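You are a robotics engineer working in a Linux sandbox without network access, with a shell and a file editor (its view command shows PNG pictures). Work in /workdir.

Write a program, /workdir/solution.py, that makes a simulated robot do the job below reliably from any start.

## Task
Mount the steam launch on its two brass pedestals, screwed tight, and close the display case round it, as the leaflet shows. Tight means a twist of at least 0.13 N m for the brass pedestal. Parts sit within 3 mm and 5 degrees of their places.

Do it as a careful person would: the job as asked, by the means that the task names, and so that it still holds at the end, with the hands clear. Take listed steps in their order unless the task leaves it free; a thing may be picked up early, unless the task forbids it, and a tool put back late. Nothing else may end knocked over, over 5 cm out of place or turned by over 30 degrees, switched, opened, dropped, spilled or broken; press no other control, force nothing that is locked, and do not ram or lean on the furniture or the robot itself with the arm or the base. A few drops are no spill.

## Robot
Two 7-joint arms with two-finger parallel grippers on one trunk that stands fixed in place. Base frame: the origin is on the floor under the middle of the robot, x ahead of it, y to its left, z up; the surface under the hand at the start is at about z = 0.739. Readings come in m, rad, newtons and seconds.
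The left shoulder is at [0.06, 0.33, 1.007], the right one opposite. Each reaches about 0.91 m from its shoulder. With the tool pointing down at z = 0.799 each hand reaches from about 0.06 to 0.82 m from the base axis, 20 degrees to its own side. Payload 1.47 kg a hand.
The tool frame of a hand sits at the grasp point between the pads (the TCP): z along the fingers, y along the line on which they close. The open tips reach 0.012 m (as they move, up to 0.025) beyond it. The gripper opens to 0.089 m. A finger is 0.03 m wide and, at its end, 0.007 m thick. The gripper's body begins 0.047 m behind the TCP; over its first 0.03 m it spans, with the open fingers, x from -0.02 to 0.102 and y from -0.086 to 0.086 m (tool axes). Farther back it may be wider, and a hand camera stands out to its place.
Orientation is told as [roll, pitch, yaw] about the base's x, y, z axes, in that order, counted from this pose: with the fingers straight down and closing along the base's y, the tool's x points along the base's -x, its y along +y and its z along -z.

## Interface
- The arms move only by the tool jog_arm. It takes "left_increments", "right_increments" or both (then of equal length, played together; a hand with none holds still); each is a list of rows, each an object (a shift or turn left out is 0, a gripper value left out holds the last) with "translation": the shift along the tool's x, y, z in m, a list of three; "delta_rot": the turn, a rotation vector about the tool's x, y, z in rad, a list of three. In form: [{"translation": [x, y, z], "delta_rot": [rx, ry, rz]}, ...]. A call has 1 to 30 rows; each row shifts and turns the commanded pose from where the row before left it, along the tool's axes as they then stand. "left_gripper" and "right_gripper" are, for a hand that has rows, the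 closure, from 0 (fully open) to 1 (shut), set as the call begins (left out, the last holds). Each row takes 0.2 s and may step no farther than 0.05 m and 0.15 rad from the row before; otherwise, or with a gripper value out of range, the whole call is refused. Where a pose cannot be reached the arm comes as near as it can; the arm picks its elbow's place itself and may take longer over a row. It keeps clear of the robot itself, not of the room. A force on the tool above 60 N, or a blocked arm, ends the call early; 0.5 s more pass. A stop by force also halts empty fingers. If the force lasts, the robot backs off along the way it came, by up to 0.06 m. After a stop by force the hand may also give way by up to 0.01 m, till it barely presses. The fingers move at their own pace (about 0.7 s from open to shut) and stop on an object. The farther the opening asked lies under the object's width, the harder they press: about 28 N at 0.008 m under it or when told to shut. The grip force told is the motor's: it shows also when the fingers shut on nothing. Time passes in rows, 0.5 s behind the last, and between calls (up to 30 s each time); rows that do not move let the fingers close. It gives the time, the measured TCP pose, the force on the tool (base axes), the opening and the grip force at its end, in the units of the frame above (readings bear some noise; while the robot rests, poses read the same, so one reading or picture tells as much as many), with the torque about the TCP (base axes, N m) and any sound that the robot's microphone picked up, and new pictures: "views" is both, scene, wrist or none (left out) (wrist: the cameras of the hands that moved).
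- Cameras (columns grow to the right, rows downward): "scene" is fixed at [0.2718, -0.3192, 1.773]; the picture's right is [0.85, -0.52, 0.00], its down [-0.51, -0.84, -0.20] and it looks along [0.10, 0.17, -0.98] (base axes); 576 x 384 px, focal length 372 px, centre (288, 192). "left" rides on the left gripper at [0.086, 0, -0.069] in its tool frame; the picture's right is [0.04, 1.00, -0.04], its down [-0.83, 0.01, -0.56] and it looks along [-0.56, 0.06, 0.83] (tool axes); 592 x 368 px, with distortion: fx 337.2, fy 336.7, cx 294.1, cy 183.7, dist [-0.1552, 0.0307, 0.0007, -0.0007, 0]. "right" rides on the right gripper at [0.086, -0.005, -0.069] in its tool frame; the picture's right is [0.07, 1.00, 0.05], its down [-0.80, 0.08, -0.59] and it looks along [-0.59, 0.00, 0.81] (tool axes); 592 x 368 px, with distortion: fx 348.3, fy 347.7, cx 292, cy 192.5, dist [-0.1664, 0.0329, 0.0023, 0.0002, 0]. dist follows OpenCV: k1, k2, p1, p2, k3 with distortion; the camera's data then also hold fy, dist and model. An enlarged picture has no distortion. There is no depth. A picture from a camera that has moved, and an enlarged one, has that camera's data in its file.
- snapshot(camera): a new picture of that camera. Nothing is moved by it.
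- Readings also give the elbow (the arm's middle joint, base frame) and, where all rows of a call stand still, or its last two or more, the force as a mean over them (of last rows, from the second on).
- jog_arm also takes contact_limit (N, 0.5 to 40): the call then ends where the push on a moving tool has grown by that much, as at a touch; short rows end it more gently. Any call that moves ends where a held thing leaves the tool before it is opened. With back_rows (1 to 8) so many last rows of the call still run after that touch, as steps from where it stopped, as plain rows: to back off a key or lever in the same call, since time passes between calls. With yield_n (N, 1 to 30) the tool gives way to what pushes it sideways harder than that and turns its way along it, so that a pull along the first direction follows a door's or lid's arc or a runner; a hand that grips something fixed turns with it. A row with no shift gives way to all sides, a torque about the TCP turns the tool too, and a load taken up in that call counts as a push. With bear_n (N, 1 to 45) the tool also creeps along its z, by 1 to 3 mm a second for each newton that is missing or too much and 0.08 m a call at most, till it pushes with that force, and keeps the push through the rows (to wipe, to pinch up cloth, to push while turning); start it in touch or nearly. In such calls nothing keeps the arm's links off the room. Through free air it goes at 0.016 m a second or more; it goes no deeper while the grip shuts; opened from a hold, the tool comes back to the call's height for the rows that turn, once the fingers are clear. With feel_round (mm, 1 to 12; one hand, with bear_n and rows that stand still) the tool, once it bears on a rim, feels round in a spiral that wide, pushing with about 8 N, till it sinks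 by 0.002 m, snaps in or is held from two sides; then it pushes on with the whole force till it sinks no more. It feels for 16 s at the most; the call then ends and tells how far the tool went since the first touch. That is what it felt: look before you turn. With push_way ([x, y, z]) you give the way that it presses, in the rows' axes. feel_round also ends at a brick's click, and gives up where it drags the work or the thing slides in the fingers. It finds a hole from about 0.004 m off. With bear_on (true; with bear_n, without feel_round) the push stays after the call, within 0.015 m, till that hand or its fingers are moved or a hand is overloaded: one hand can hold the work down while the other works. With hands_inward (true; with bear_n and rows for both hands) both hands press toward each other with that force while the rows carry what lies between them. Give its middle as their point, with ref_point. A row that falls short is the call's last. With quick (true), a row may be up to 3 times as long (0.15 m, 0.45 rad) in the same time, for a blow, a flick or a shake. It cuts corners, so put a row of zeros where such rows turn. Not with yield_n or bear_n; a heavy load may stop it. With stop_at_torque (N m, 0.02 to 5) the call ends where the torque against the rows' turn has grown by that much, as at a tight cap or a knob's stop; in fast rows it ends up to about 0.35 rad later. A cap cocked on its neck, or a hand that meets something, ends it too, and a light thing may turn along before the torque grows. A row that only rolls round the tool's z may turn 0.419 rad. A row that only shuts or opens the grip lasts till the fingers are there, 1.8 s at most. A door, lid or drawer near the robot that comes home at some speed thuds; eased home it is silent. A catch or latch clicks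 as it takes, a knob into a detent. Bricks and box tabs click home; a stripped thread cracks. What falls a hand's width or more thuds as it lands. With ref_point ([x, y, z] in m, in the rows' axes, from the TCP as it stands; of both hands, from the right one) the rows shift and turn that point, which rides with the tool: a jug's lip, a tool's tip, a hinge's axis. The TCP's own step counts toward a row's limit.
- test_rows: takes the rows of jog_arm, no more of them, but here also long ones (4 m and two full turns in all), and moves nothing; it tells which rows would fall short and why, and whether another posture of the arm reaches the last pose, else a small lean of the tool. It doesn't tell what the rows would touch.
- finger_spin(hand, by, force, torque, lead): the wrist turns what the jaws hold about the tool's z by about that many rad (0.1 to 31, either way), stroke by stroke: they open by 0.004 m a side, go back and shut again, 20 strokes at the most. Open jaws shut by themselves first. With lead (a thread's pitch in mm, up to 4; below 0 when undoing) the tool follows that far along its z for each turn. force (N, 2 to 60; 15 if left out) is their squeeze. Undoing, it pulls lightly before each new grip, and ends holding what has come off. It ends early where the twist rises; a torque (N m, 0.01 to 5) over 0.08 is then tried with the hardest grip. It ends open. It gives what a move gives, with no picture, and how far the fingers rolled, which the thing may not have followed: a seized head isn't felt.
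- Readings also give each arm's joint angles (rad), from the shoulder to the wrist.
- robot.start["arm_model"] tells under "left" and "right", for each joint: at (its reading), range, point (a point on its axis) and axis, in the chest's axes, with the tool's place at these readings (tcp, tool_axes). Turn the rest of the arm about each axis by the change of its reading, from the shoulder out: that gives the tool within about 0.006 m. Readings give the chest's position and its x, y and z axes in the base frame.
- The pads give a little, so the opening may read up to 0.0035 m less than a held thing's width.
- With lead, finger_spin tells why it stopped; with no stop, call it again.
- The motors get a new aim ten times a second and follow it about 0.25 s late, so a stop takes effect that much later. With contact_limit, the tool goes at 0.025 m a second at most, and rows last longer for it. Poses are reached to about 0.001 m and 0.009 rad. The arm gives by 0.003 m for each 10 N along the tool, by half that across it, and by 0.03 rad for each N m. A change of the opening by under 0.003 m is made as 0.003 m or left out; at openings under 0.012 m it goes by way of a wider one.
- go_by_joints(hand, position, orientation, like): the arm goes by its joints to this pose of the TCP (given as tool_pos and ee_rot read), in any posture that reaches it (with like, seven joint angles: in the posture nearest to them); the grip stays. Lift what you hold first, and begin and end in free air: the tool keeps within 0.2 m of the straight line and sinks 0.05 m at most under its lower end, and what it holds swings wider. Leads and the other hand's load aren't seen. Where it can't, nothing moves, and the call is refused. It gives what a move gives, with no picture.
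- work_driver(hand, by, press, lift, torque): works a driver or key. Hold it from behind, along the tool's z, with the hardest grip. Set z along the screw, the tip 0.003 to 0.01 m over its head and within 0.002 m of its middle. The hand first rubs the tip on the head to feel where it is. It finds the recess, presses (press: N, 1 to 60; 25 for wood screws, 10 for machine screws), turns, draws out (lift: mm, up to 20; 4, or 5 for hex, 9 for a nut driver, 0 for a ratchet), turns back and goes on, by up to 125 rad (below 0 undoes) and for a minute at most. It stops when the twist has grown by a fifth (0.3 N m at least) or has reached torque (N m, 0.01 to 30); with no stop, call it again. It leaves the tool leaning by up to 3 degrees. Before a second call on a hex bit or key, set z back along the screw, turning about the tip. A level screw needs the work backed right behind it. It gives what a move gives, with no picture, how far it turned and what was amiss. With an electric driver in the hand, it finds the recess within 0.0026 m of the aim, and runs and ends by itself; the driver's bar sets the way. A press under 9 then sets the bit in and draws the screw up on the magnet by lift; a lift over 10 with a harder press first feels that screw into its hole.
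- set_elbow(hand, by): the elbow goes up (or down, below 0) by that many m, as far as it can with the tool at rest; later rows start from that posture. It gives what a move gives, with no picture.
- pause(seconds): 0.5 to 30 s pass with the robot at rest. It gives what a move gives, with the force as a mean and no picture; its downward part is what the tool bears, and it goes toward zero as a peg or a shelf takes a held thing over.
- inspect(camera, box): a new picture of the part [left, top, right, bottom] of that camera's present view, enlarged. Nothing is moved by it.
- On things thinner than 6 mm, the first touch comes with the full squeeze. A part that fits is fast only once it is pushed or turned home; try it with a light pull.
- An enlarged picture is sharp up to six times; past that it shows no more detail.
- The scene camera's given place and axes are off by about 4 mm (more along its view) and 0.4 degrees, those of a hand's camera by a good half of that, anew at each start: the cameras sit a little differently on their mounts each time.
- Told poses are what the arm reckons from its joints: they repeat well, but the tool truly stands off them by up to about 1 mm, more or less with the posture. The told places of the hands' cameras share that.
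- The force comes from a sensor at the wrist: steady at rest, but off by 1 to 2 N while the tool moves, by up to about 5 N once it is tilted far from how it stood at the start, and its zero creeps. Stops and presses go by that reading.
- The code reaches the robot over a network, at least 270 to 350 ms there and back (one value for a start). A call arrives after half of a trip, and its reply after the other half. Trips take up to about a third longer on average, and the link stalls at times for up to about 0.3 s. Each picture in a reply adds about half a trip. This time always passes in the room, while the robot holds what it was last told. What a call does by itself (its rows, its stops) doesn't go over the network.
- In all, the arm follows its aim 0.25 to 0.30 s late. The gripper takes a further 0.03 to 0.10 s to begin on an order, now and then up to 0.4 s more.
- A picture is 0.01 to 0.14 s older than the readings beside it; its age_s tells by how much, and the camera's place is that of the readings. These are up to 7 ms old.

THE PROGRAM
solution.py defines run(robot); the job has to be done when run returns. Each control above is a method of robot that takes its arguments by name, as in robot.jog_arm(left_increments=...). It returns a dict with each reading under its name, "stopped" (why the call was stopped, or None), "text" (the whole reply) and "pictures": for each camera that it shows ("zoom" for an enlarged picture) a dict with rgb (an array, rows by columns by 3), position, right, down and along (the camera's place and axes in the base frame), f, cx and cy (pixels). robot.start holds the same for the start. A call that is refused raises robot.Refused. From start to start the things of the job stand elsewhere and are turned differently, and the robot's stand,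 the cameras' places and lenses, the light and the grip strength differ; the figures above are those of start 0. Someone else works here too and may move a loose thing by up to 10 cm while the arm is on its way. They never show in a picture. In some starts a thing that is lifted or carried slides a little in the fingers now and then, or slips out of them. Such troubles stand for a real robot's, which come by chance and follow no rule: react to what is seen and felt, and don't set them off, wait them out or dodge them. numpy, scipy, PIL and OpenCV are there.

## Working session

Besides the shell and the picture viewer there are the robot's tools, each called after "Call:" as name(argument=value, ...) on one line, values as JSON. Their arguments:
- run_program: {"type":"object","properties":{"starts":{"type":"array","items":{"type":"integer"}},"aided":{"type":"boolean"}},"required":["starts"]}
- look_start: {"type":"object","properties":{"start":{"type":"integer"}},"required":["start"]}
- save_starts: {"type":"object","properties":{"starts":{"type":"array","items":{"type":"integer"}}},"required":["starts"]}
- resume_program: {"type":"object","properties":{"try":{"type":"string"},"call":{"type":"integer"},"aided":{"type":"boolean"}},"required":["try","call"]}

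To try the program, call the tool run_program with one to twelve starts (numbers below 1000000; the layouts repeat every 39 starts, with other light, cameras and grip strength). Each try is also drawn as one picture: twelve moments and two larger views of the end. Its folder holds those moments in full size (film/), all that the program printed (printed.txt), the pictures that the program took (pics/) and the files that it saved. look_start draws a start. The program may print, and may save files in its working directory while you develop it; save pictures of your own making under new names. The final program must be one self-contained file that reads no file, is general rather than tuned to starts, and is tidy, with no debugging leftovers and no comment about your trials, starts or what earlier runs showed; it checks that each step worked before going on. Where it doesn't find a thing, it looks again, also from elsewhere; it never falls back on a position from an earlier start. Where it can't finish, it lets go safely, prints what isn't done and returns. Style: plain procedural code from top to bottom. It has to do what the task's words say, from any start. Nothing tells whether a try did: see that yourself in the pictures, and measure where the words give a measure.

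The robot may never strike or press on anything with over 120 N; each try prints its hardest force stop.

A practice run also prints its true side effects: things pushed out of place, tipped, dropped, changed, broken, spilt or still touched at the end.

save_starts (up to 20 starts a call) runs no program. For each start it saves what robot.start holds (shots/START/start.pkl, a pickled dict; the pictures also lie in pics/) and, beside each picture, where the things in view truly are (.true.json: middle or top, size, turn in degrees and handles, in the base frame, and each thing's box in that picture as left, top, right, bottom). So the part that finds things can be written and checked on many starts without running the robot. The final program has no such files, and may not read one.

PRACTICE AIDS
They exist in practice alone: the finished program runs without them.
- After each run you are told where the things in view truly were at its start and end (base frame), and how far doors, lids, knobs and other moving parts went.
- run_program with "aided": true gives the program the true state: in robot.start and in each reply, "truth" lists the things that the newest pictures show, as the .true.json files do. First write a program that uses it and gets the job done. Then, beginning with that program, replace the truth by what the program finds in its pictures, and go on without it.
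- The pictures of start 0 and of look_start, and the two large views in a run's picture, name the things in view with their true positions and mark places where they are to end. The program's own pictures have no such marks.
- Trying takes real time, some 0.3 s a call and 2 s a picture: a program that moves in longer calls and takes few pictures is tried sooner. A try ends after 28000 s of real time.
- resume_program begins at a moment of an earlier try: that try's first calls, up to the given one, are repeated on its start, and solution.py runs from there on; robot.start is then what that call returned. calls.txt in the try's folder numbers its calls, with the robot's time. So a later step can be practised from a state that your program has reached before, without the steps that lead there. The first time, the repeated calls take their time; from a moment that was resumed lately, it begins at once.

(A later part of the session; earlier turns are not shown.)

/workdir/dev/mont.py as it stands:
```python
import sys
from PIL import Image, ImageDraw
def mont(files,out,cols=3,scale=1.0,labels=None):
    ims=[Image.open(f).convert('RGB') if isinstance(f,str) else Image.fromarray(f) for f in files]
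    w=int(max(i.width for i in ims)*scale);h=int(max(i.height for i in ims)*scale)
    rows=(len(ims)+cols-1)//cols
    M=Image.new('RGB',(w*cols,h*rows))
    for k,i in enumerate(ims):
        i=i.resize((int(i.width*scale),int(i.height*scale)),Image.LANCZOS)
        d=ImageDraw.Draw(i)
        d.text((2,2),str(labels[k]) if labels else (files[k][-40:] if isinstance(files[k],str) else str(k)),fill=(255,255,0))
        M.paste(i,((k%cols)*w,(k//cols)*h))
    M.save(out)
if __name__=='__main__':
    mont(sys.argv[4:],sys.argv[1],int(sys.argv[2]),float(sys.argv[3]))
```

```bash
cd /workdir/dev && cat src/81_relay.py src/84_case.py src/90_job.py src/99_run.py
```

```text
# ---------------------------------------------------------------- putting parts aside

def open_places(name, attitudes, prices=(0, 0)):
    """Frames in which the part would rest free on the board in one of the attitudes, and their costs.

    The best lie far from the table's edge, and within reach both of the hand that brings and of the one that mounts.
    """
    board, obstacles, places, costs = known["at"]["board"], clutter(name), [], []
    spots = spot(board, [(x, y, 1) for x in range(-120, 121, 20) for y in range(-320, 321, 20)])
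    ends = [middle_of(name), seat_of(name) if name in PEDESTALS else middle_of("base")]
    spare = np.min([postures(nearer_hand(end), pose(TOOL_DOWN, spots + 0.06 * Z))[1] for end in ends], 0)
    flaws = np.maximum(0, -0.04 - carry(inverse(board), spots)[:, 0]) + 8 * np.maximum(0, 0.02 - spare)
    merit = np.minimum(distance_to(spots + 0.003 * Z, obstacles), 0.07) - 0.05 * cdist(spots, ends).sum(1) - 0.3 * flaws
    for _ in range(9):
        best = merit.argmax()
        merit[np.linalg.norm(spots - spots[best], axis=1) < 0.05] = -1
        for (attitude, price), yaw in product(zip(attitudes, prices), np.arange(12) * np.pi / 6):
            frame = resting(name, (turn(yaw * Z) @ attitude)[None, :3, :3], spots[[best]])[0]
            if distance_to(carry(frame, outline_points(name)), obstacles).min() > 0.012:
                places.append(frame)
                costs.append(price + 3 * np.linalg.norm(spots[best] - ends[0]) + 12 * flaws[best])
    return np.array(places), np.array(costs)


def set_down(hand, goals, costs=0):
    """Set the held part down in the handiest of the frames; for a pane, these are in the rack."""
    name = known["held"][hand][0]
    goal = goals[handiest(hand, goals, 0.04, costs)]
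    bring(hand, raised(tool_for(hand, goal), 0.02 if name in PEDESTALS else 0.04))
    if name in RACK:
        with suppress(Trouble):
            come_to_watch(hand)
            watch_pane(hand)
        feel_in(hand, goal, sized(RACK_DEPTH), [(0, y, 0) for y in (0, 1, -1, 2, -2, 3, -3)], lambda _: None)
    lower(hand, height_over(name, goal) + 0.008, 2.5)
    print("   down", goal[2, 2].round(2), rel(goal, known["at"][name]), force(hand))  # DEV
    let_go(hand, 0.012, 0.05)


def leave_here(hand):
    lower(hand, 0.3, 3)
    let_go(hand, 0.012, 0.05)


def put_back(hand):
    """Put the held part where it was taken; a pane goes in the rack if the grip allows that."""
    name = known["held"][hand][0]
    goals = np.array(rack_frames(name) if name in RACK else [known["taken"][name]])
    if merit_of(hand, raised(tool_for(hand, goals), 0.005), opening(hand)).max() > -50:
        set_down(hand, goals)
    else:
        park(other(hand))
        park(hand)
        leave_here(hand)


def relay(name, grips, goals, costs=0):
    """Take the part to one of the frames. False if there is no way."""
    if plan := len(goals) and plan_carry(name, grips, goals, costs=costs):
        take(plan[0], name, plan[1])
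        lift_off(plan[0])
        set_down(plan[0], goals, costs)
    return bool(plan)


def stand_up(name):
    """Lean a lying pedestal on its foot's rim so that it drops upright; failing that, lay it where that can be done."""
    frame = known["at"][name]
    lying, grips = abs(frame[2, 2]) < 0.5, side_grips(frame)
    leaning = [turn(tilt * np.cross(upper_flat(frame), Z)) for tilt in (0.25, 0.4, 0.55)]
    if lying and relay(name, grips, *open_places(name, leaning, (0.5, 0.8, 1.1))):
        return True
    toppling = [turn(2.4 * level(way)) for way in (0, 4 * FLAT)]
    places, costs = open_places(name, toppling if frame[2, 2] < -0.7 else [frame])
    if lying:
        costs -= np.max([merit_of(hand, raised(places @ grip["tool"], 0.002), grip["open"] + 0.01, [name])
                         for hand, grip in product(HANDS, grips[:2])], 0).clip(-3)
    return relay(name, any_grips(frame), places, costs)


def lay_out_launch(name):
    """Lay the launch on its side where it can be taken to its pedestals."""
    frame = known["at"][name]
    places, costs = open_places(name, [turn(np.copysign(1.1, frame[2, 1]) * X)])
    for i, candidate in enumerate(places):
        known["at"][name] = candidate
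        costs[i] -= (plan_launch(name) or (0, 0, -20))[2]
    known["at"][name] = frame
    return relay(name, launch_grips(100) + keel_grips(), places, costs)


def ways_to_edge(name):
    """Level moves, step by step, that leave a lying pane jutting over the board's front edge; the best first."""
    frame, middle, board, ways = known["at"][name], middle_of(name), known["at"]["board"], []
    rim = np.linspace(*pane_outlines(name, frame).swapaxes(0, 1), 10).reshape(-1, 3) + 0.003 * Z
    rim = np.c_[rim, np.ones(len(rim))]
    wanted = np.minimum(distance_to(rim[:, :3], clutter(name)), 0.006)
    for aside, yaw in product((0, -0.025, 0.025, -0.06, 0.06, -0.1, 0.1), (0, -0.7, 0.7, 1.57)):
        end = carry(board, (sized(-146), carry(inverse(board), middle)[1] + aside, 0))
        last = np.r_[(end - middle)[:2], 0, 0, 0, wrap(2 * (yaw - heading((inverse(board) @ frame)[:3, 0]))) / 2]
        bends = CHANCE.random((40, 1)) * last + CHANCE.normal(size=(40, 6)) * (0.02, 0.02, 0, 0, 0, 0.4)
        values = np.concatenate([np.linspace(0, bends, 7, axis=1), np.linspace(bends, last, 7, axis=1)[:, 1:]], 1)
        moves = shift(middle) @ nudge(values) @ shift(-middle)
        gaps = distance_to(np.einsum("wsij,pj->wspi", moves[..., :3, :], rim), clutter(name))
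        snags = np.maximum(wanted - gaps, 0).max(2).sum(1)
        costs = 10 * snags + np.linalg.norm(np.diff(values, axis=1) * (1, 1, 0, 0, 0, 0.04), axis=2).sum(1)
        if snags[costs.argmin()] < 0.02:
            ways.append((costs.min(), moves[costs.argmin()]))
    return [way for _, way in sorted(ways, key=lambda way: way[0])]


def plan_dragging(name, way):
    """The hand, its opening and its pose for dragging a lying pane that way; None if it can't be taken from there."""
    frame, middle = known["at"][name], middle_of(name)
    known["at"][name] = way[-1] @ lying_flat([(*middle[:2], spot(known["at"]["board"], 1.5 * Z)[2])],
                                             [heading(frame[:3, 0])])[0, 0]
    worthwhile = plan_carry(name, pane_grips(name), rack_frames(name)) or plan_pane(name, free_sides(name))
    known["at"][name] = frame
    points = middle + [frame[:3, :3] @ (x, 0, z) for x, z in product((0, -0.02, 0.02), repeat=2)]
    for width, hand in product((0.05, 0.03, 0.013) if worthwhile else (), HANDS):
        tools = np.array([tips_at(point + 0.002 * Z, -Z, level(yaw), width) for point in points
                          for yaw in np.arange(0, 6.2, 0.4)])
        merit = merit_of(hand, way[:, None] @ tools, width, [name]).reshape(len(way), -1).min(0)
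        if merit.max() > -50:
            return hand, width, tools[np.argmax(merit - 20 * np.linalg.norm(tools[:, :2, 3] - middle[:2], axis=1))]
    return None


def drag_pane(name):
    """A pane that lies flat can't be pinched: draw it to the board's edge under the finger tips."""
    for way in ways_to_edge(name) if abs(known["at"][name][2, 1]) > 0.9 else ():
        if plan := plan_dragging(name, way):
            hand, width, tool = plan
            park(other(hand))
            travel(hand, raised(tool, 0.025), width)
            lower(hand, 0.035, 3)
            stages = way @ known["aim"][hand]
            follow(hand, [step for a, b in zip(stages, stages[1:]) for step in line(a, b, 0.007, 0.07)], bear_n=6)
            known["at"][name], known["aim"][hand] = way[-1] @ known["at"][name], tool_pose(hand)
            print("   drag", hand, width, rel(stages[0], stages[-1]), rel(stages[-1], tool_pose(hand)), force(hand))  # DEV
            glide(hand, raised(tool_pose(hand), 0.04), 0.008)
            return True
    return False


def rack_pane(name):
    return relay(name, pane_grips(name), rack_frames(name)) or drag_pane(name)




# ---------------------------------------------------------------- the launch, the panes and the lid

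def push_home(hand, name, goal, rise):
    if lower(hand, height_over(name, goal) + 0.012, 10):
        look_in_hand(hand)
        if height_over(name, goal) < -0.006:
            known["lost"].add("base")
            raise Trouble(f"the {name} finds nothing to rest on")
    print("   push", rel(goal, known["at"][name]), force(hand))  # DEV
    let_go(hand, 0.013, rise)
    confirm(hand, name, goal)


def mount_launch(name):
    hand = holder(name)
    if not hand:
        hand = fetch(name, plan_launch, lay_out_launch)
        lift_off(hand, 0.04)
    bring(hand, raised(tool_for(hand, launch_goal()), 0.11))
    check_base(hand)
    look_in_hand(hand)
    glide(hand, raised(tool_for(hand, launch_goal()), 0.035))
    feel_in(hand, launch_goal(), sized(KEEL), [(0, 0, 0), (2, 0, 0), (-2, 0, 0), (0, 2, 0), (0, -2, 0)])
    push_home(hand, name, launch_goal(), 0.1)


def slide_pane_in(name, sides, costs=0):
    depth = sized(POST_TOP - FLOOR)
    hand = holder(name)
    if not hand:
        hand = fetch(name, lambda pane: plan_pane(pane, sides, costs), rack_pane)
        in_grooves = known["at"][name][2, 2] > 0.99 and height_over(name, known["at"]["base"]) > 0.016
        lift_off(hand, max(0.03, in_grooves * (0.01 - height_over(name, in_base(0, 0, POST_TOP)))))
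    way = handiest(hand, slot_frames(name, sides), depth + 0.015, costs)
    above = raised(tool_for(hand, slot_frames(name, sides)[way]), depth + 0.015)
    inward = shift(-0.03 * sides[way // 2] * known["at"]["base"][:3, int("long" in name)])
    bring(hand, inward @ above)
    check_base(hand)
    come_to_watch(hand)
    watch_pane(hand)
    goal = slot_frames(name, sides)[way]
    above = raised(tool_for(hand, goal), depth + 0.015)
    if above[2, 3] > known["aim"][hand][2, 3]:
        glide(hand, within_reach(hand, inward @ above)[0])
    glide(hand, above)
    skew = 1.6 / PANE_LENGTH[kind_of(name)]
    offsets = [(0, 0, 0), (0, 0.8, 0), (0, -0.8, 0), (0.9, 0, 0), (-0.9, 0, 0), (0, 0, skew), (0, 0, -skew)]
    feel_in(hand, goal, depth, offsets, watch_pane)
    park(other(hand))
    lower(hand, height_over(name, goal) + 0.008, 8, 0.005)
    print("   down", rel(goal, known["at"][name]), force(hand), known["reading"][hand + "_wrist_torque"])  # DEV
    if height_over(name, goal) > 0.025:
        lift(hand, depth + 0.015 - height_over(name, goal), 0.008)
        raise Trouble(f"the {name} sticks")
    let_go(hand, 0.012, 0.05)
    confirm(hand, name, goal)


def mount_pane(name):
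    """Put a pane in the side that suits it and its twin; a side that is hard to reach is served from the other."""
    def toil(pane, side):
        return -(plan_pane(pane, [side]) or (0, 0, -20))[2]

    twin, sides = twin_of(name), free_sides(name)
    if slots_of(name) and not holder(name):
        confirm(nearer_hand(middle_of(name)), name, slot_frames(name, slots_of(name))[0])
    elif len(sides) == 2:
        slide_pane_in(name, sides, np.repeat([min(toil(twin, -side), 2) for side in sides], 2))
    else:
        if not holder(name) and toil(name, sides[0]) > 2 + toil(twin, sides[0]) + toil(name, -sides[0]):
            slide_pane_in(twin, sides)
        slide_pane_in(name, free_sides(name))


def mount_lid(name):
    hand = holder(name)
    if not hand:
        hand = fetch(name, plan_lid, lambda lid: relay(lid, knob_grips(), *open_places(lid, [np.eye(4)])))
        lift_off(hand, 0.04)
    look_in_hand(hand)
    way = handiest(hand, lid_goals(), 0.035)
    bring(hand, raised(tool_for(hand, lid_goals()[way]), 0.035))
    check_base(hand)
    goal = lid_goals()[way]
    feel_in(hand, goal, sized(LID_REBATE), [(0, 0, 0), (0, 1.2, 0), (0, -1.2, 0), (1.2, 0, 0), (-1.2, 0, 0)])
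    push_home(hand, name, goal, 0.05)




# ---------------------------------------------------------------- the job

def secure_panes():
    """A pane that stands loose beside its slot in the rack would topple at the first jolt, so it is put in."""
    for hand in [*known["held"]]:
        put_back(hand)
    for name in RACK:
        if not racked(name):
            find(name)
            if not racked(name):
                rack_pane(name)


def mount_pair(kind, mount):
    """Begin with one that is held, else with one that was tried less or is out of the rack: it may be in the way."""
    names = [name for name in PARTS if kind_of(name) == kind and name not in known["mounted"]]
    names.sort(key=lambda name: (not holder(name), known["tried"].count(name), name in RACK and racked(name)))
    for name in names:
        known["tried"].append(name)
        mount(name)
        checkpoint(name[0] + name[-1])  # DEV


def back_off():
    """Stop pushing, and take each hand off whatever it is at."""
    for hand in HANDS:
        if not is_parked(hand):
            relieve(hand)
            if hand in known["held"]:
                rise_clear(hand, opening(hand))
            elif opening(hand) < 0.07:
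                set_fingers(hand, opening(hand) + 0.008 * (known["reading"][hand + "_grasp_force"] > 5))
                rise_clear(hand, FULL_OPENING)


def went_well(step, *arguments):
    try:
        step(*arguments)
    except (Trouble, known["robot"].Refused, ValueError, IndexError) as trouble:
        print(f"Trouble: {trouble}")
        if not isinstance(trouble, Trouble): import traceback; print(traceback.format_exc())  # DEV
        checkpoint("t%d" % (len(LOG) + known.get("call0", 0)))  # DEV
        return False
    return True


def recover(thoroughly):
    """Back off and find what was lost; if need be, also put the held part back or look at the whole board."""
    back_off()
    if thoroughly and known["held"]:
        put_back(*known["held"])
        find("base")
    elif thoroughly:
        check_board()
    for name in sorted(known["lost"] & {"base", *PARTS}):
        find(name)


def insist(step, *arguments):
    """Do a step, and again from wherever it went wrong. True once it is done."""
    loads = []
    for attempt in range(ATTEMPTS):
        if stuck := len(loads) > 1 and loads[-1] == loads[-2]:
            loads = []
        ready = not attempt or (went_well(back_off) if step is survey else went_well(recover, stuck))
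        if ready and went_well(step, *arguments):
            return True
        loads.append([*known["held"]])
    return False


def clear_hands():
    went_well(back_off)
    for way_of_letting_go, hand in product((put_back, leave_here), HANDS):
        if hand in known["held"]:
            went_well(way_of_letting_go, hand)
    for hand in HANDS:
        went_well(park, hand)




def run(robot):
    wake(robot)
    steps = [(survey,), (secure_panes,), (mount_pair, "pedestal", mount_pedestal), (mount_launch, "launch"),
             (check_board,), (mount_pair, "short pane", mount_pane), (mount_pair, "long pane", mount_pane),
             (mount_lid, "lid")]
    for step in steps:
        if not insist(*step):
            break
    clear_hands()
    missing = [name for name in PARTS if name not in known["mounted"]]
    print("Not done, still to be mounted: " + ", ".join(missing) if missing else "Done: the launch is in its case.")
```

```bash
cd /workdir/dev && ./lg 054_start154 0 260 | grep -v plan | cut -c1-170
```

```text
8 board [3.22 -12.67 0. ] mm [-0. 0. 9.4] mrad 0.7804878048780488 1.0182695875511183
14 hunt base 0.54 [63. -17. -2.] 1.0
14 rough base 0.77 err [-1.6 -1.1 0. ]
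14 hunt lid 0.2 [3. -329. -1.] 1.0
14 rough lid 0.98 err [-5.7 1.4 -0.7]
14 hunt launch 0.47 [-92. 172. 0.] 1.0
14 rough launch 0.8 err [0.1 -2.2 -2. ]
25 calib right 0.94 1.0211 [1.94 -2.42 -0.85 3.85 0.01 -7. -2.8 ] [0.14 0.82 -1.83] mm [0. -0. -0.6] mrad
27 glance base [0.87] [0. 0. 0.] mm [0. -0. 0.] mrad err [-0.9 -0.6 -0.5]
44 calib left 0.94 1.0219 [-1.3 0.79 -2.97 -0.36 -3. 0.6 -1.02] [0.58 -0.58 0.6 ] mm [-0. -0. 0.4] mrad
46 glance base [0.95] [-0. -0. -0.] mm [-0. -0. 0.] mrad err [-0.3 -0.1 0.1]
51 touch 0.7523027191193343 1.0211 [1.91 -2.51 -0.75 3.83 0.01 -6.92 -2.66] err [-0.9 -0.6 -0.7]
51 touch 0.7524857484438762 1.022 [-1.35 0.45 -2.53 -0.54 -2.77 0.18 -1.02] err [-0.3 -0.1 -0.5]
51 board 0.94 err [0.2 0.7 -0.7]
51 hunt lid 0.2 [10. -332. -2.] 1.0
51 rough lid 0.98 err [-0.5 -0.6 -2.2]
51 hunt launch 0.49 [-92. 172. 2.] 1.0
51 rough launch 0.92 err [-0.3 0.4 -0.3]
51 hunt pedestal 1 0.63 [-41. -168. 3.] 0.94
51 hunt pedestal 2 0.67 [-180. -98. -1.] 0.36
53 plate 0.49742976
59 long pane 1 (0.93, 0.69) err [-0.4 -0.2 0.4]
59 long pane 2 (0.85, 0.56) err [0. 0. 0.3]
59 short pane 1 (0.88, 0.52) err [-0.1 0.5 0.2]
59 short pane 2 (0.87, 0.65) err [0.4 0.3 0. ]
59 rack [0.25 0.92 0.46 -0.31] [True, True, True, True]
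59 == checkpoint survey call 59 t 145.1 cpu 26 MB 225
59 == checkpoint secure call 59 t 145.1 cpu 26 MB 225
65 measure pedestal 1 right 0.97 err [-0.3 -0. -1.1] -0.002
67 glance pedestal 1 [0.91] [0.07 -0.01 -0.2 ] mm [-0. 0. 0.] mrad err [-0.2 -0.2 -0.9]
70 grip pedestal 1 right 24.5 24.38 0 [0.35 0.09 0.06] mm [0.3 1.1 -1.9] mrad [0.2 0.1 -0.1]
77 down 0.97 [-0.14 -0.16 -2.33] mm [-2.3 0.2 5.3] mrad [-0.4 -0.4 2.2]
85 measure pedestal 1 right 0.93 err [-0.7 -0.9 -1.1] 1.0
90 glance pedestal 1 [0.95] [0.97 0.14 0.32] mm [-0. -0. 0.] mrad err [0. -0.3 -0.4]
93 grip pedestal 1 left 24.5 24.38 0 [-0.98 0.05 -0.51] mm [-1.6 2. 0.1] mrad [-0.1 0.3 -0.2]
98 down 1.0 [0.09 -0.74 -1.73] mm [-0.5 -2. 2.6] mrad [0.1 0.6 1.8]
108 measure pedestal 1 right 0.92 err [-0.9 0.3 -0.8] 1.0
110 glance pedestal 1 [0.93] [-0.18 -0.13 0.02] mm [-0. 0. -0.] mrad err [-0.8 0.1 -0.7]
113 grip pedestal 1 right 24.5 24.38 0 [-0.18 1.05 -0.18] mm [7.1 0.7 4.8] mrad [0.3 0.1 0. ]
113 sector right -3.083653873555802 3.141592653589793
116 glance base [0.97, 0.97] [0.45 -0.69 -0. ] mm [-0. -0. -1.] mrad err [-1. -0.6 -0.5]
118 glance base [0.86, 0.87] [0.37 0.29 -0. ] mm [0. -0. 1.5] mrad err [-0.7 -0.9 -0.5]
119 in hand pedestal 1 0.99 [-0.49 -0.15 -0.01] mm [-8. 2.6 -0.1] mrad err [-0.2 -0.7 -1.5]
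121 on stud [0.02 0.54 2.35] mm [-1. -3.7 -0. ] mrad [-1.1 -1.9 4.6]
158 glance base [0.81, 0.81] [-0.29 0.02 -0. ] mm [-0. -0. -5.6] mrad err [-0.7 0.4 -0.5]
159 glance pedestal 1 [0.94] [-0.02 -0.75 -0.48] mm [0. -0. 36.2] mrad err [-0.2 -0.1 -1.2]
160 == checkpoint p1 call 160 t 442.1 cpu 58 MB 237
165 measure pedestal 2 right 0.97 err [-0. -0.7 -0.8] 0.245
167 glance pedestal 2 [0.9] [-0.18 0.22 -0.1 ] mm [-0. 0. -0.] mrad err [0. -0.9 -0.7]
170 grip pedestal 2 right 24.5 24.38 0 [0.07 -0.1 -0.12] mm [-2.4 0.3 3.1] mrad [0.4 0.1 -0.1]
170 inward pedestal 2 90.0 90.0 0 0.6
174 down 0.97 [-0.07 -1.07 -1.75] mm [-4. 2.9 1.9] mrad [0. 0. 2.]
185 measure pedestal 2 left 0.86 err [-0.3 0.1 -0. ] 1.0
187 glance pedestal 2 [0.91] [-0.17 -0.04 -0.11] mm [0. 0. -0.] mrad err [-0.2 -0. -0.1]
190 grip pedestal 2 left 24.5 24.38 0 [-0.25 -0.63 0.58] mm [-1. 1.1 3.9] mrad [0.2 0.2 -0.1]
190 sector left 0.22050487327649293 3.141592653589793
193 glance base [0.93, 0.94] [-0.09 0.43 -0. ] mm [-0. -0. 5.5] mrad err [-0.2 0.4 -0.5]
195 glance base [0.92, 0.92] [0.31 0.14 -0. ] mm [-0. -0. -0.3] mrad err [-0.1 0.1 -0.5]
196 in hand pedestal 2 0.98 [0.14 0.29 -0.2 ] mm [0.1 -2.6 -19.2] mrad err [0.3 -0. -0.7]
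198 on stud [0.26 0.33 2.43] mm [-1.9 0.4 -1. ] mrad [-2.6 2.1 5.2]
236 glance base [0.9, 0.9] [0.28 0.08 -0. ] mm [-0. -0. -0.4] mrad err [-0. -0.2 -0.5]
237 glance pedestal 2 [0.91] [-0.16 0.33 0.21] mm [-0. 0. 27.] mrad err [0.5 0.3 -0.5]
238 == checkpoint p2 call 238 t 656.7 cpu 76 MB 239
238 == checkpoint peds call 238 t 656.7 cpu 76 MB 239
245 measure launch right 0.92 err [-0.5 0.1 -1. ] 0.998
247 glance launch [0.88] [0.14 -0.03 -0.11] mm [-0. 0. 0.] mrad err [-0.5 -0.1 -1.1]
250 grip launch right 45.4 45.99 0 [0.15 -0.27 -0.09] mm [0.2 -0.5 -7.6] mrad [0.3 0.4 0.1]
250 inward launch 29.62 29.62 0 0.25
253 glance base [0.9, 0.88] [0.24 -0.46 -0. ] mm [-0. -0. -1.7] mrad err [-0.5 -0.4 -0.5]
254 in hand launch 0.86 [-0.3 0.05 -0.17] mm [-3.8 3.9 0.5] mrad err [-0.1 -0.4 -1.2]
256 in hand launch 0.86 [0.16 -0.38 -0.42] mm [-0.1 -0.4 0.4] mrad err [-0.4 -0.7 -0.5]
257 over [0.47 -0.01 5.17] mm [5.1 -2. -3. ] mrad
259 in hand launch 0.86 [-0.05 -0.13 0.5 ] mm [-1.1 0.9 1.2] mrad err [-0.7 -0.6 -1.4]
259 feel (0, 0, 0) [0.31 -0.05 -9.73] mm [3.9 -1.1 -1.7] mrad [0.1 0.4 -0.6] [-0.04, 0.02, 0.0]
```

```bash
cd /workdir/dev && cat lg; grep -E "stroke|tight" ../runs/054_start154/log.txt | cut -c1-170; ls ../runs/054_start154; cat ../runs/054_start154/*.txt | grep -i -E "turned back|went|side eff" | head; grep -l "turned back" ../runs/*/*.txt
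```

```text
#!/bin/bash
grep -v "  elbow\|  stroke\|  tight\|checkpoint t${4:+\\|$4}" /workdir/runs/$1/log.txt | awk "\$1>=${2:-0} && \$1<=${3:-9999}" | sed 's/  */ /g;s/\[ /[/g;s/; the commanded.*//;s/np.float64//g' | cut -c1-150
122    stroke True [-0.24  0.13  0.6 ] mm [ -14.1    6.3 3140. ] mrad [-2.3 -3.5  6.1] 0.01 0.0245
125    stroke True [-0.42 -0.18  0.7 ] mm [    6.3     0.  -3138.2] mrad [2.7 1.6 1.7] 0.01 0.0245
128    stroke True [ 0.37 -0.03 -0.3 ] mm [   -7.8     3.1 -3129.2] mrad [-2.9 -1.4  5.4] 0.02 0.0245
131    stroke True [-0.33 -0.07  0.2 ] mm [    6.2     0.1 -3124.2] mrad [1.4 0.6 3.8] 0.01 0.0245
134    stroke True [ 0.47 -0.03  0.7 ] mm [   -3.2     3.1 -3122.2] mrad [-3.7 -1.6  5.2] 0.0 0.0245
137    stroke True [-0.53 -0.08 -0.1 ] mm [    3.1     0.  -3122.2] mrad [1.3 0.5 3.7] 0.02 0.0245
140    stroke True [0.26 0.06 1.  ] mm [    4.7     0.  -3120.2] mrad [-0.6 -0.2  2.6] 0.01 0.0245
143    stroke False [-0.13  0.04  0.3 ] mm [  3.7  -2.2 477. ] mrad [-0.1  0.6 -0.1] -0.11 0.0245
149    tight 0.13 [-1.5 -1.9  6. ] 0.0245
150    tight 0.15 [-1.6 -1.5  6. ] 0.0245
151    tight 0.16 [-1.8 -1.5  6. ] 0.0245
152    tight 0.18 [-1.8 -1.6  5.9] 0.0245
153    tight 0.2 [-1.5 -2.   6. ] 0.0245
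154    tight 0.2 [-1.5 -2.1  5.8] 0.0245
155    tight 0.22 [-1.8 -2.1  6.4] 0.0245
199    stroke True [0.66 0.41 0.3 ] mm [  -7.9  -11.  3138.2] mrad [-3.5  3.6  8.5] 0.04 0.0245
202    stroke True [ 0.91 -0.25  0.8 ] mm [   -7.8    -0.  -3140. ] mrad [3.  0.3 1.9] 0.04 0.0245
205    stroke True [ 0.57 -0.12  0.4 ] mm [   -7.8    -4.7 -3140. ] mrad [2.5 0.9 1.8] 0.04 0.0245
208    stroke True [ 0.59 -0.22  0.5 ] mm [   -3.2     7.8 -3138. ] mrad [-1.   1.5  4.8] 0.03 0.0245
211    stroke True [ 0.45 -0.05  0.3 ] mm [    0.     -3.1 -3140. ] mrad [-1.2  1.4  4.3] 0.02 0.0245
214    stroke True [1.09 0.3  1.1 ] mm [   -9.4    -4.7 -3137. ] mrad [3.5 1.3 0.6] 0.02 0.0245
217    stroke True [ 0.24  0.42 -0.1 ] mm [    0.     0. -3130.] mrad [-1.1  1.3  4.6] 0.01 0.0245
220    stroke False [-0.13  0.23 -0.3 ] mm [  0.4  -2.  446.2] mrad [ 0.   0.1 -0.1] -0.09 0.0245
226    tight 0.12 [-2.4  2.1  6.5] 0.0245
227    tight 0.13 [-2.6  2.2  6.2] 0.0245
228    tight 0.14 [-2.6  2.1  5.9] 0.0245
229    tight 0.17 [-2.7  2.1  6.3] 0.0245
230    tight 0.17 [-1.6  1.4  4.4] 0.0245
231    tight 0.19 [-1.8  1.2  4.6] 0.0245
232    tight 0.21 [-1.6  1.2  4.5] 0.0245
233    tight 0.22 [-1.7  1.2  4.6] 0.0245
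calls.txt
ck_board.pkl
ck_end.pkl
ck_l1.pkl
ck_l2.pkl
ck_launch.pkl
ck_lid.pkl
ck_longs.pkl
ck_p1.pkl
ck_p2.pkl
ck_peds.pkl
ck_s1.pkl
ck_s2.pkl
ck_secure.pkl
ck_shorts.pkl
ck_survey.pkl
data.pkl
film
film.png
log.txt
pics
printed.txt
solution.py
```

```bash
cd /workdir/dev && cat lib.py; cat r
```

```text
import glob,pickle,json
src=''.join(open(f).read() for f in sorted(glob.glob('/workdir/dev/src/*.py')))+open('/workdir/dev/devtail.py').read()
open('/tmp/all_src.py','w').write(src)
exec(compile(src,'/tmp/all_src.py','exec'))
from mont import mont
def shot_truth(s):
    T={}
    for f in glob.glob('/workdir/shots/%s/pics/*.true.json'%s):
        d=json.load(open(f))
        for t in (d if isinstance(d,list) else d['things']):
            if 'centre' in t: T[(t['name'],tuple(t['centre']))]=t
    return list(T.values())
SHOTS=sorted(int(x.split('/')[-1]) for x in glob.glob('/workdir/shots/*'))
def load(run):
    V,S,L=pickle.load(open(glob.glob(f'/workdir/runs/{run}/data.pkl')[0],'rb'));known.clear();known.update(felt={},failed=[],leaflet=0,pushed=np.eye(4));known.update(S);return [dict(v,rgb=v['rgb'] if v['rgb'].ndim==3 else cv2.imdecode(v['rgb'],1)) for v in V],L
def draw(v,at,col=(255,0,255)):
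    im=v['rgb'].copy()
    for n,F in at.items():
        P=visible_edges(v,shape_of(n),F,[])[0]
        if len(P):
            for p in project(v,place(F,P)): im[int(round(p[1])),int(round(p[0]))]=col; im[int(round(p[1])),int(round(p[0]))+1]=col
    return im
def heat(m): return np.clip(np.stack([m*90+0,m*90,-m*90],-1),0,255).astype(np.uint8)
def mid(n,F):
    c=corners_of(n);return carry(F,(c.min(0)+c.max(0))/2)
def why(h,tool,w,ign,lim=.004):
    c,r=arm_balls(h,tool[None],w,*postures(h,tool[None])[2:])
    for nm,th in [(m,(shape_of(m),F)) for m,F in known['at'].items() if m not in ign]+[('sur%d'%j,([x],known['at']['board'])) for j,x in enumerate(SURROUNDINGS)]:
        d=(distance_to(c,[th])-r)[0]
        if d.min()<lim: print('  ',nm,mm(d.min()),mm(carry(inverse(tool),c[0,d.argmin()])))
def calls(L,a,b,h):
    c0=known.get('call0',0)-len(L) if False else 0
    for i in range(a-1,b):
        c,x,r=L[i]
        if h+'_tool_pos' in r: print(i+1,c[:4],len(x.get(h+'_increments',[])),x.get('contact_limit',''),mm(r[h+'_tool_pos']),r[h+'_contact_force'],mm(r[h+'_grip_width']),(r['stopped'] or '')[:70])
def ck(run,tag): known.update(pushed=np.eye(4)); known.update(pickle.load(open(f'/workdir/runs/{run}/ck_{tag}.pkl','rb')))
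#!/bin/bash
# run a python snippet from stdin with lib loaded
cd /workdir/dev; (echo "exec(open('/workdir/dev/lib.py').read())"; cat) > /workdir/dev/_snip$$.py; python3 /workdir/dev/_snip$$.py "$@"; rm /workdir/dev/_snip$$.py
```

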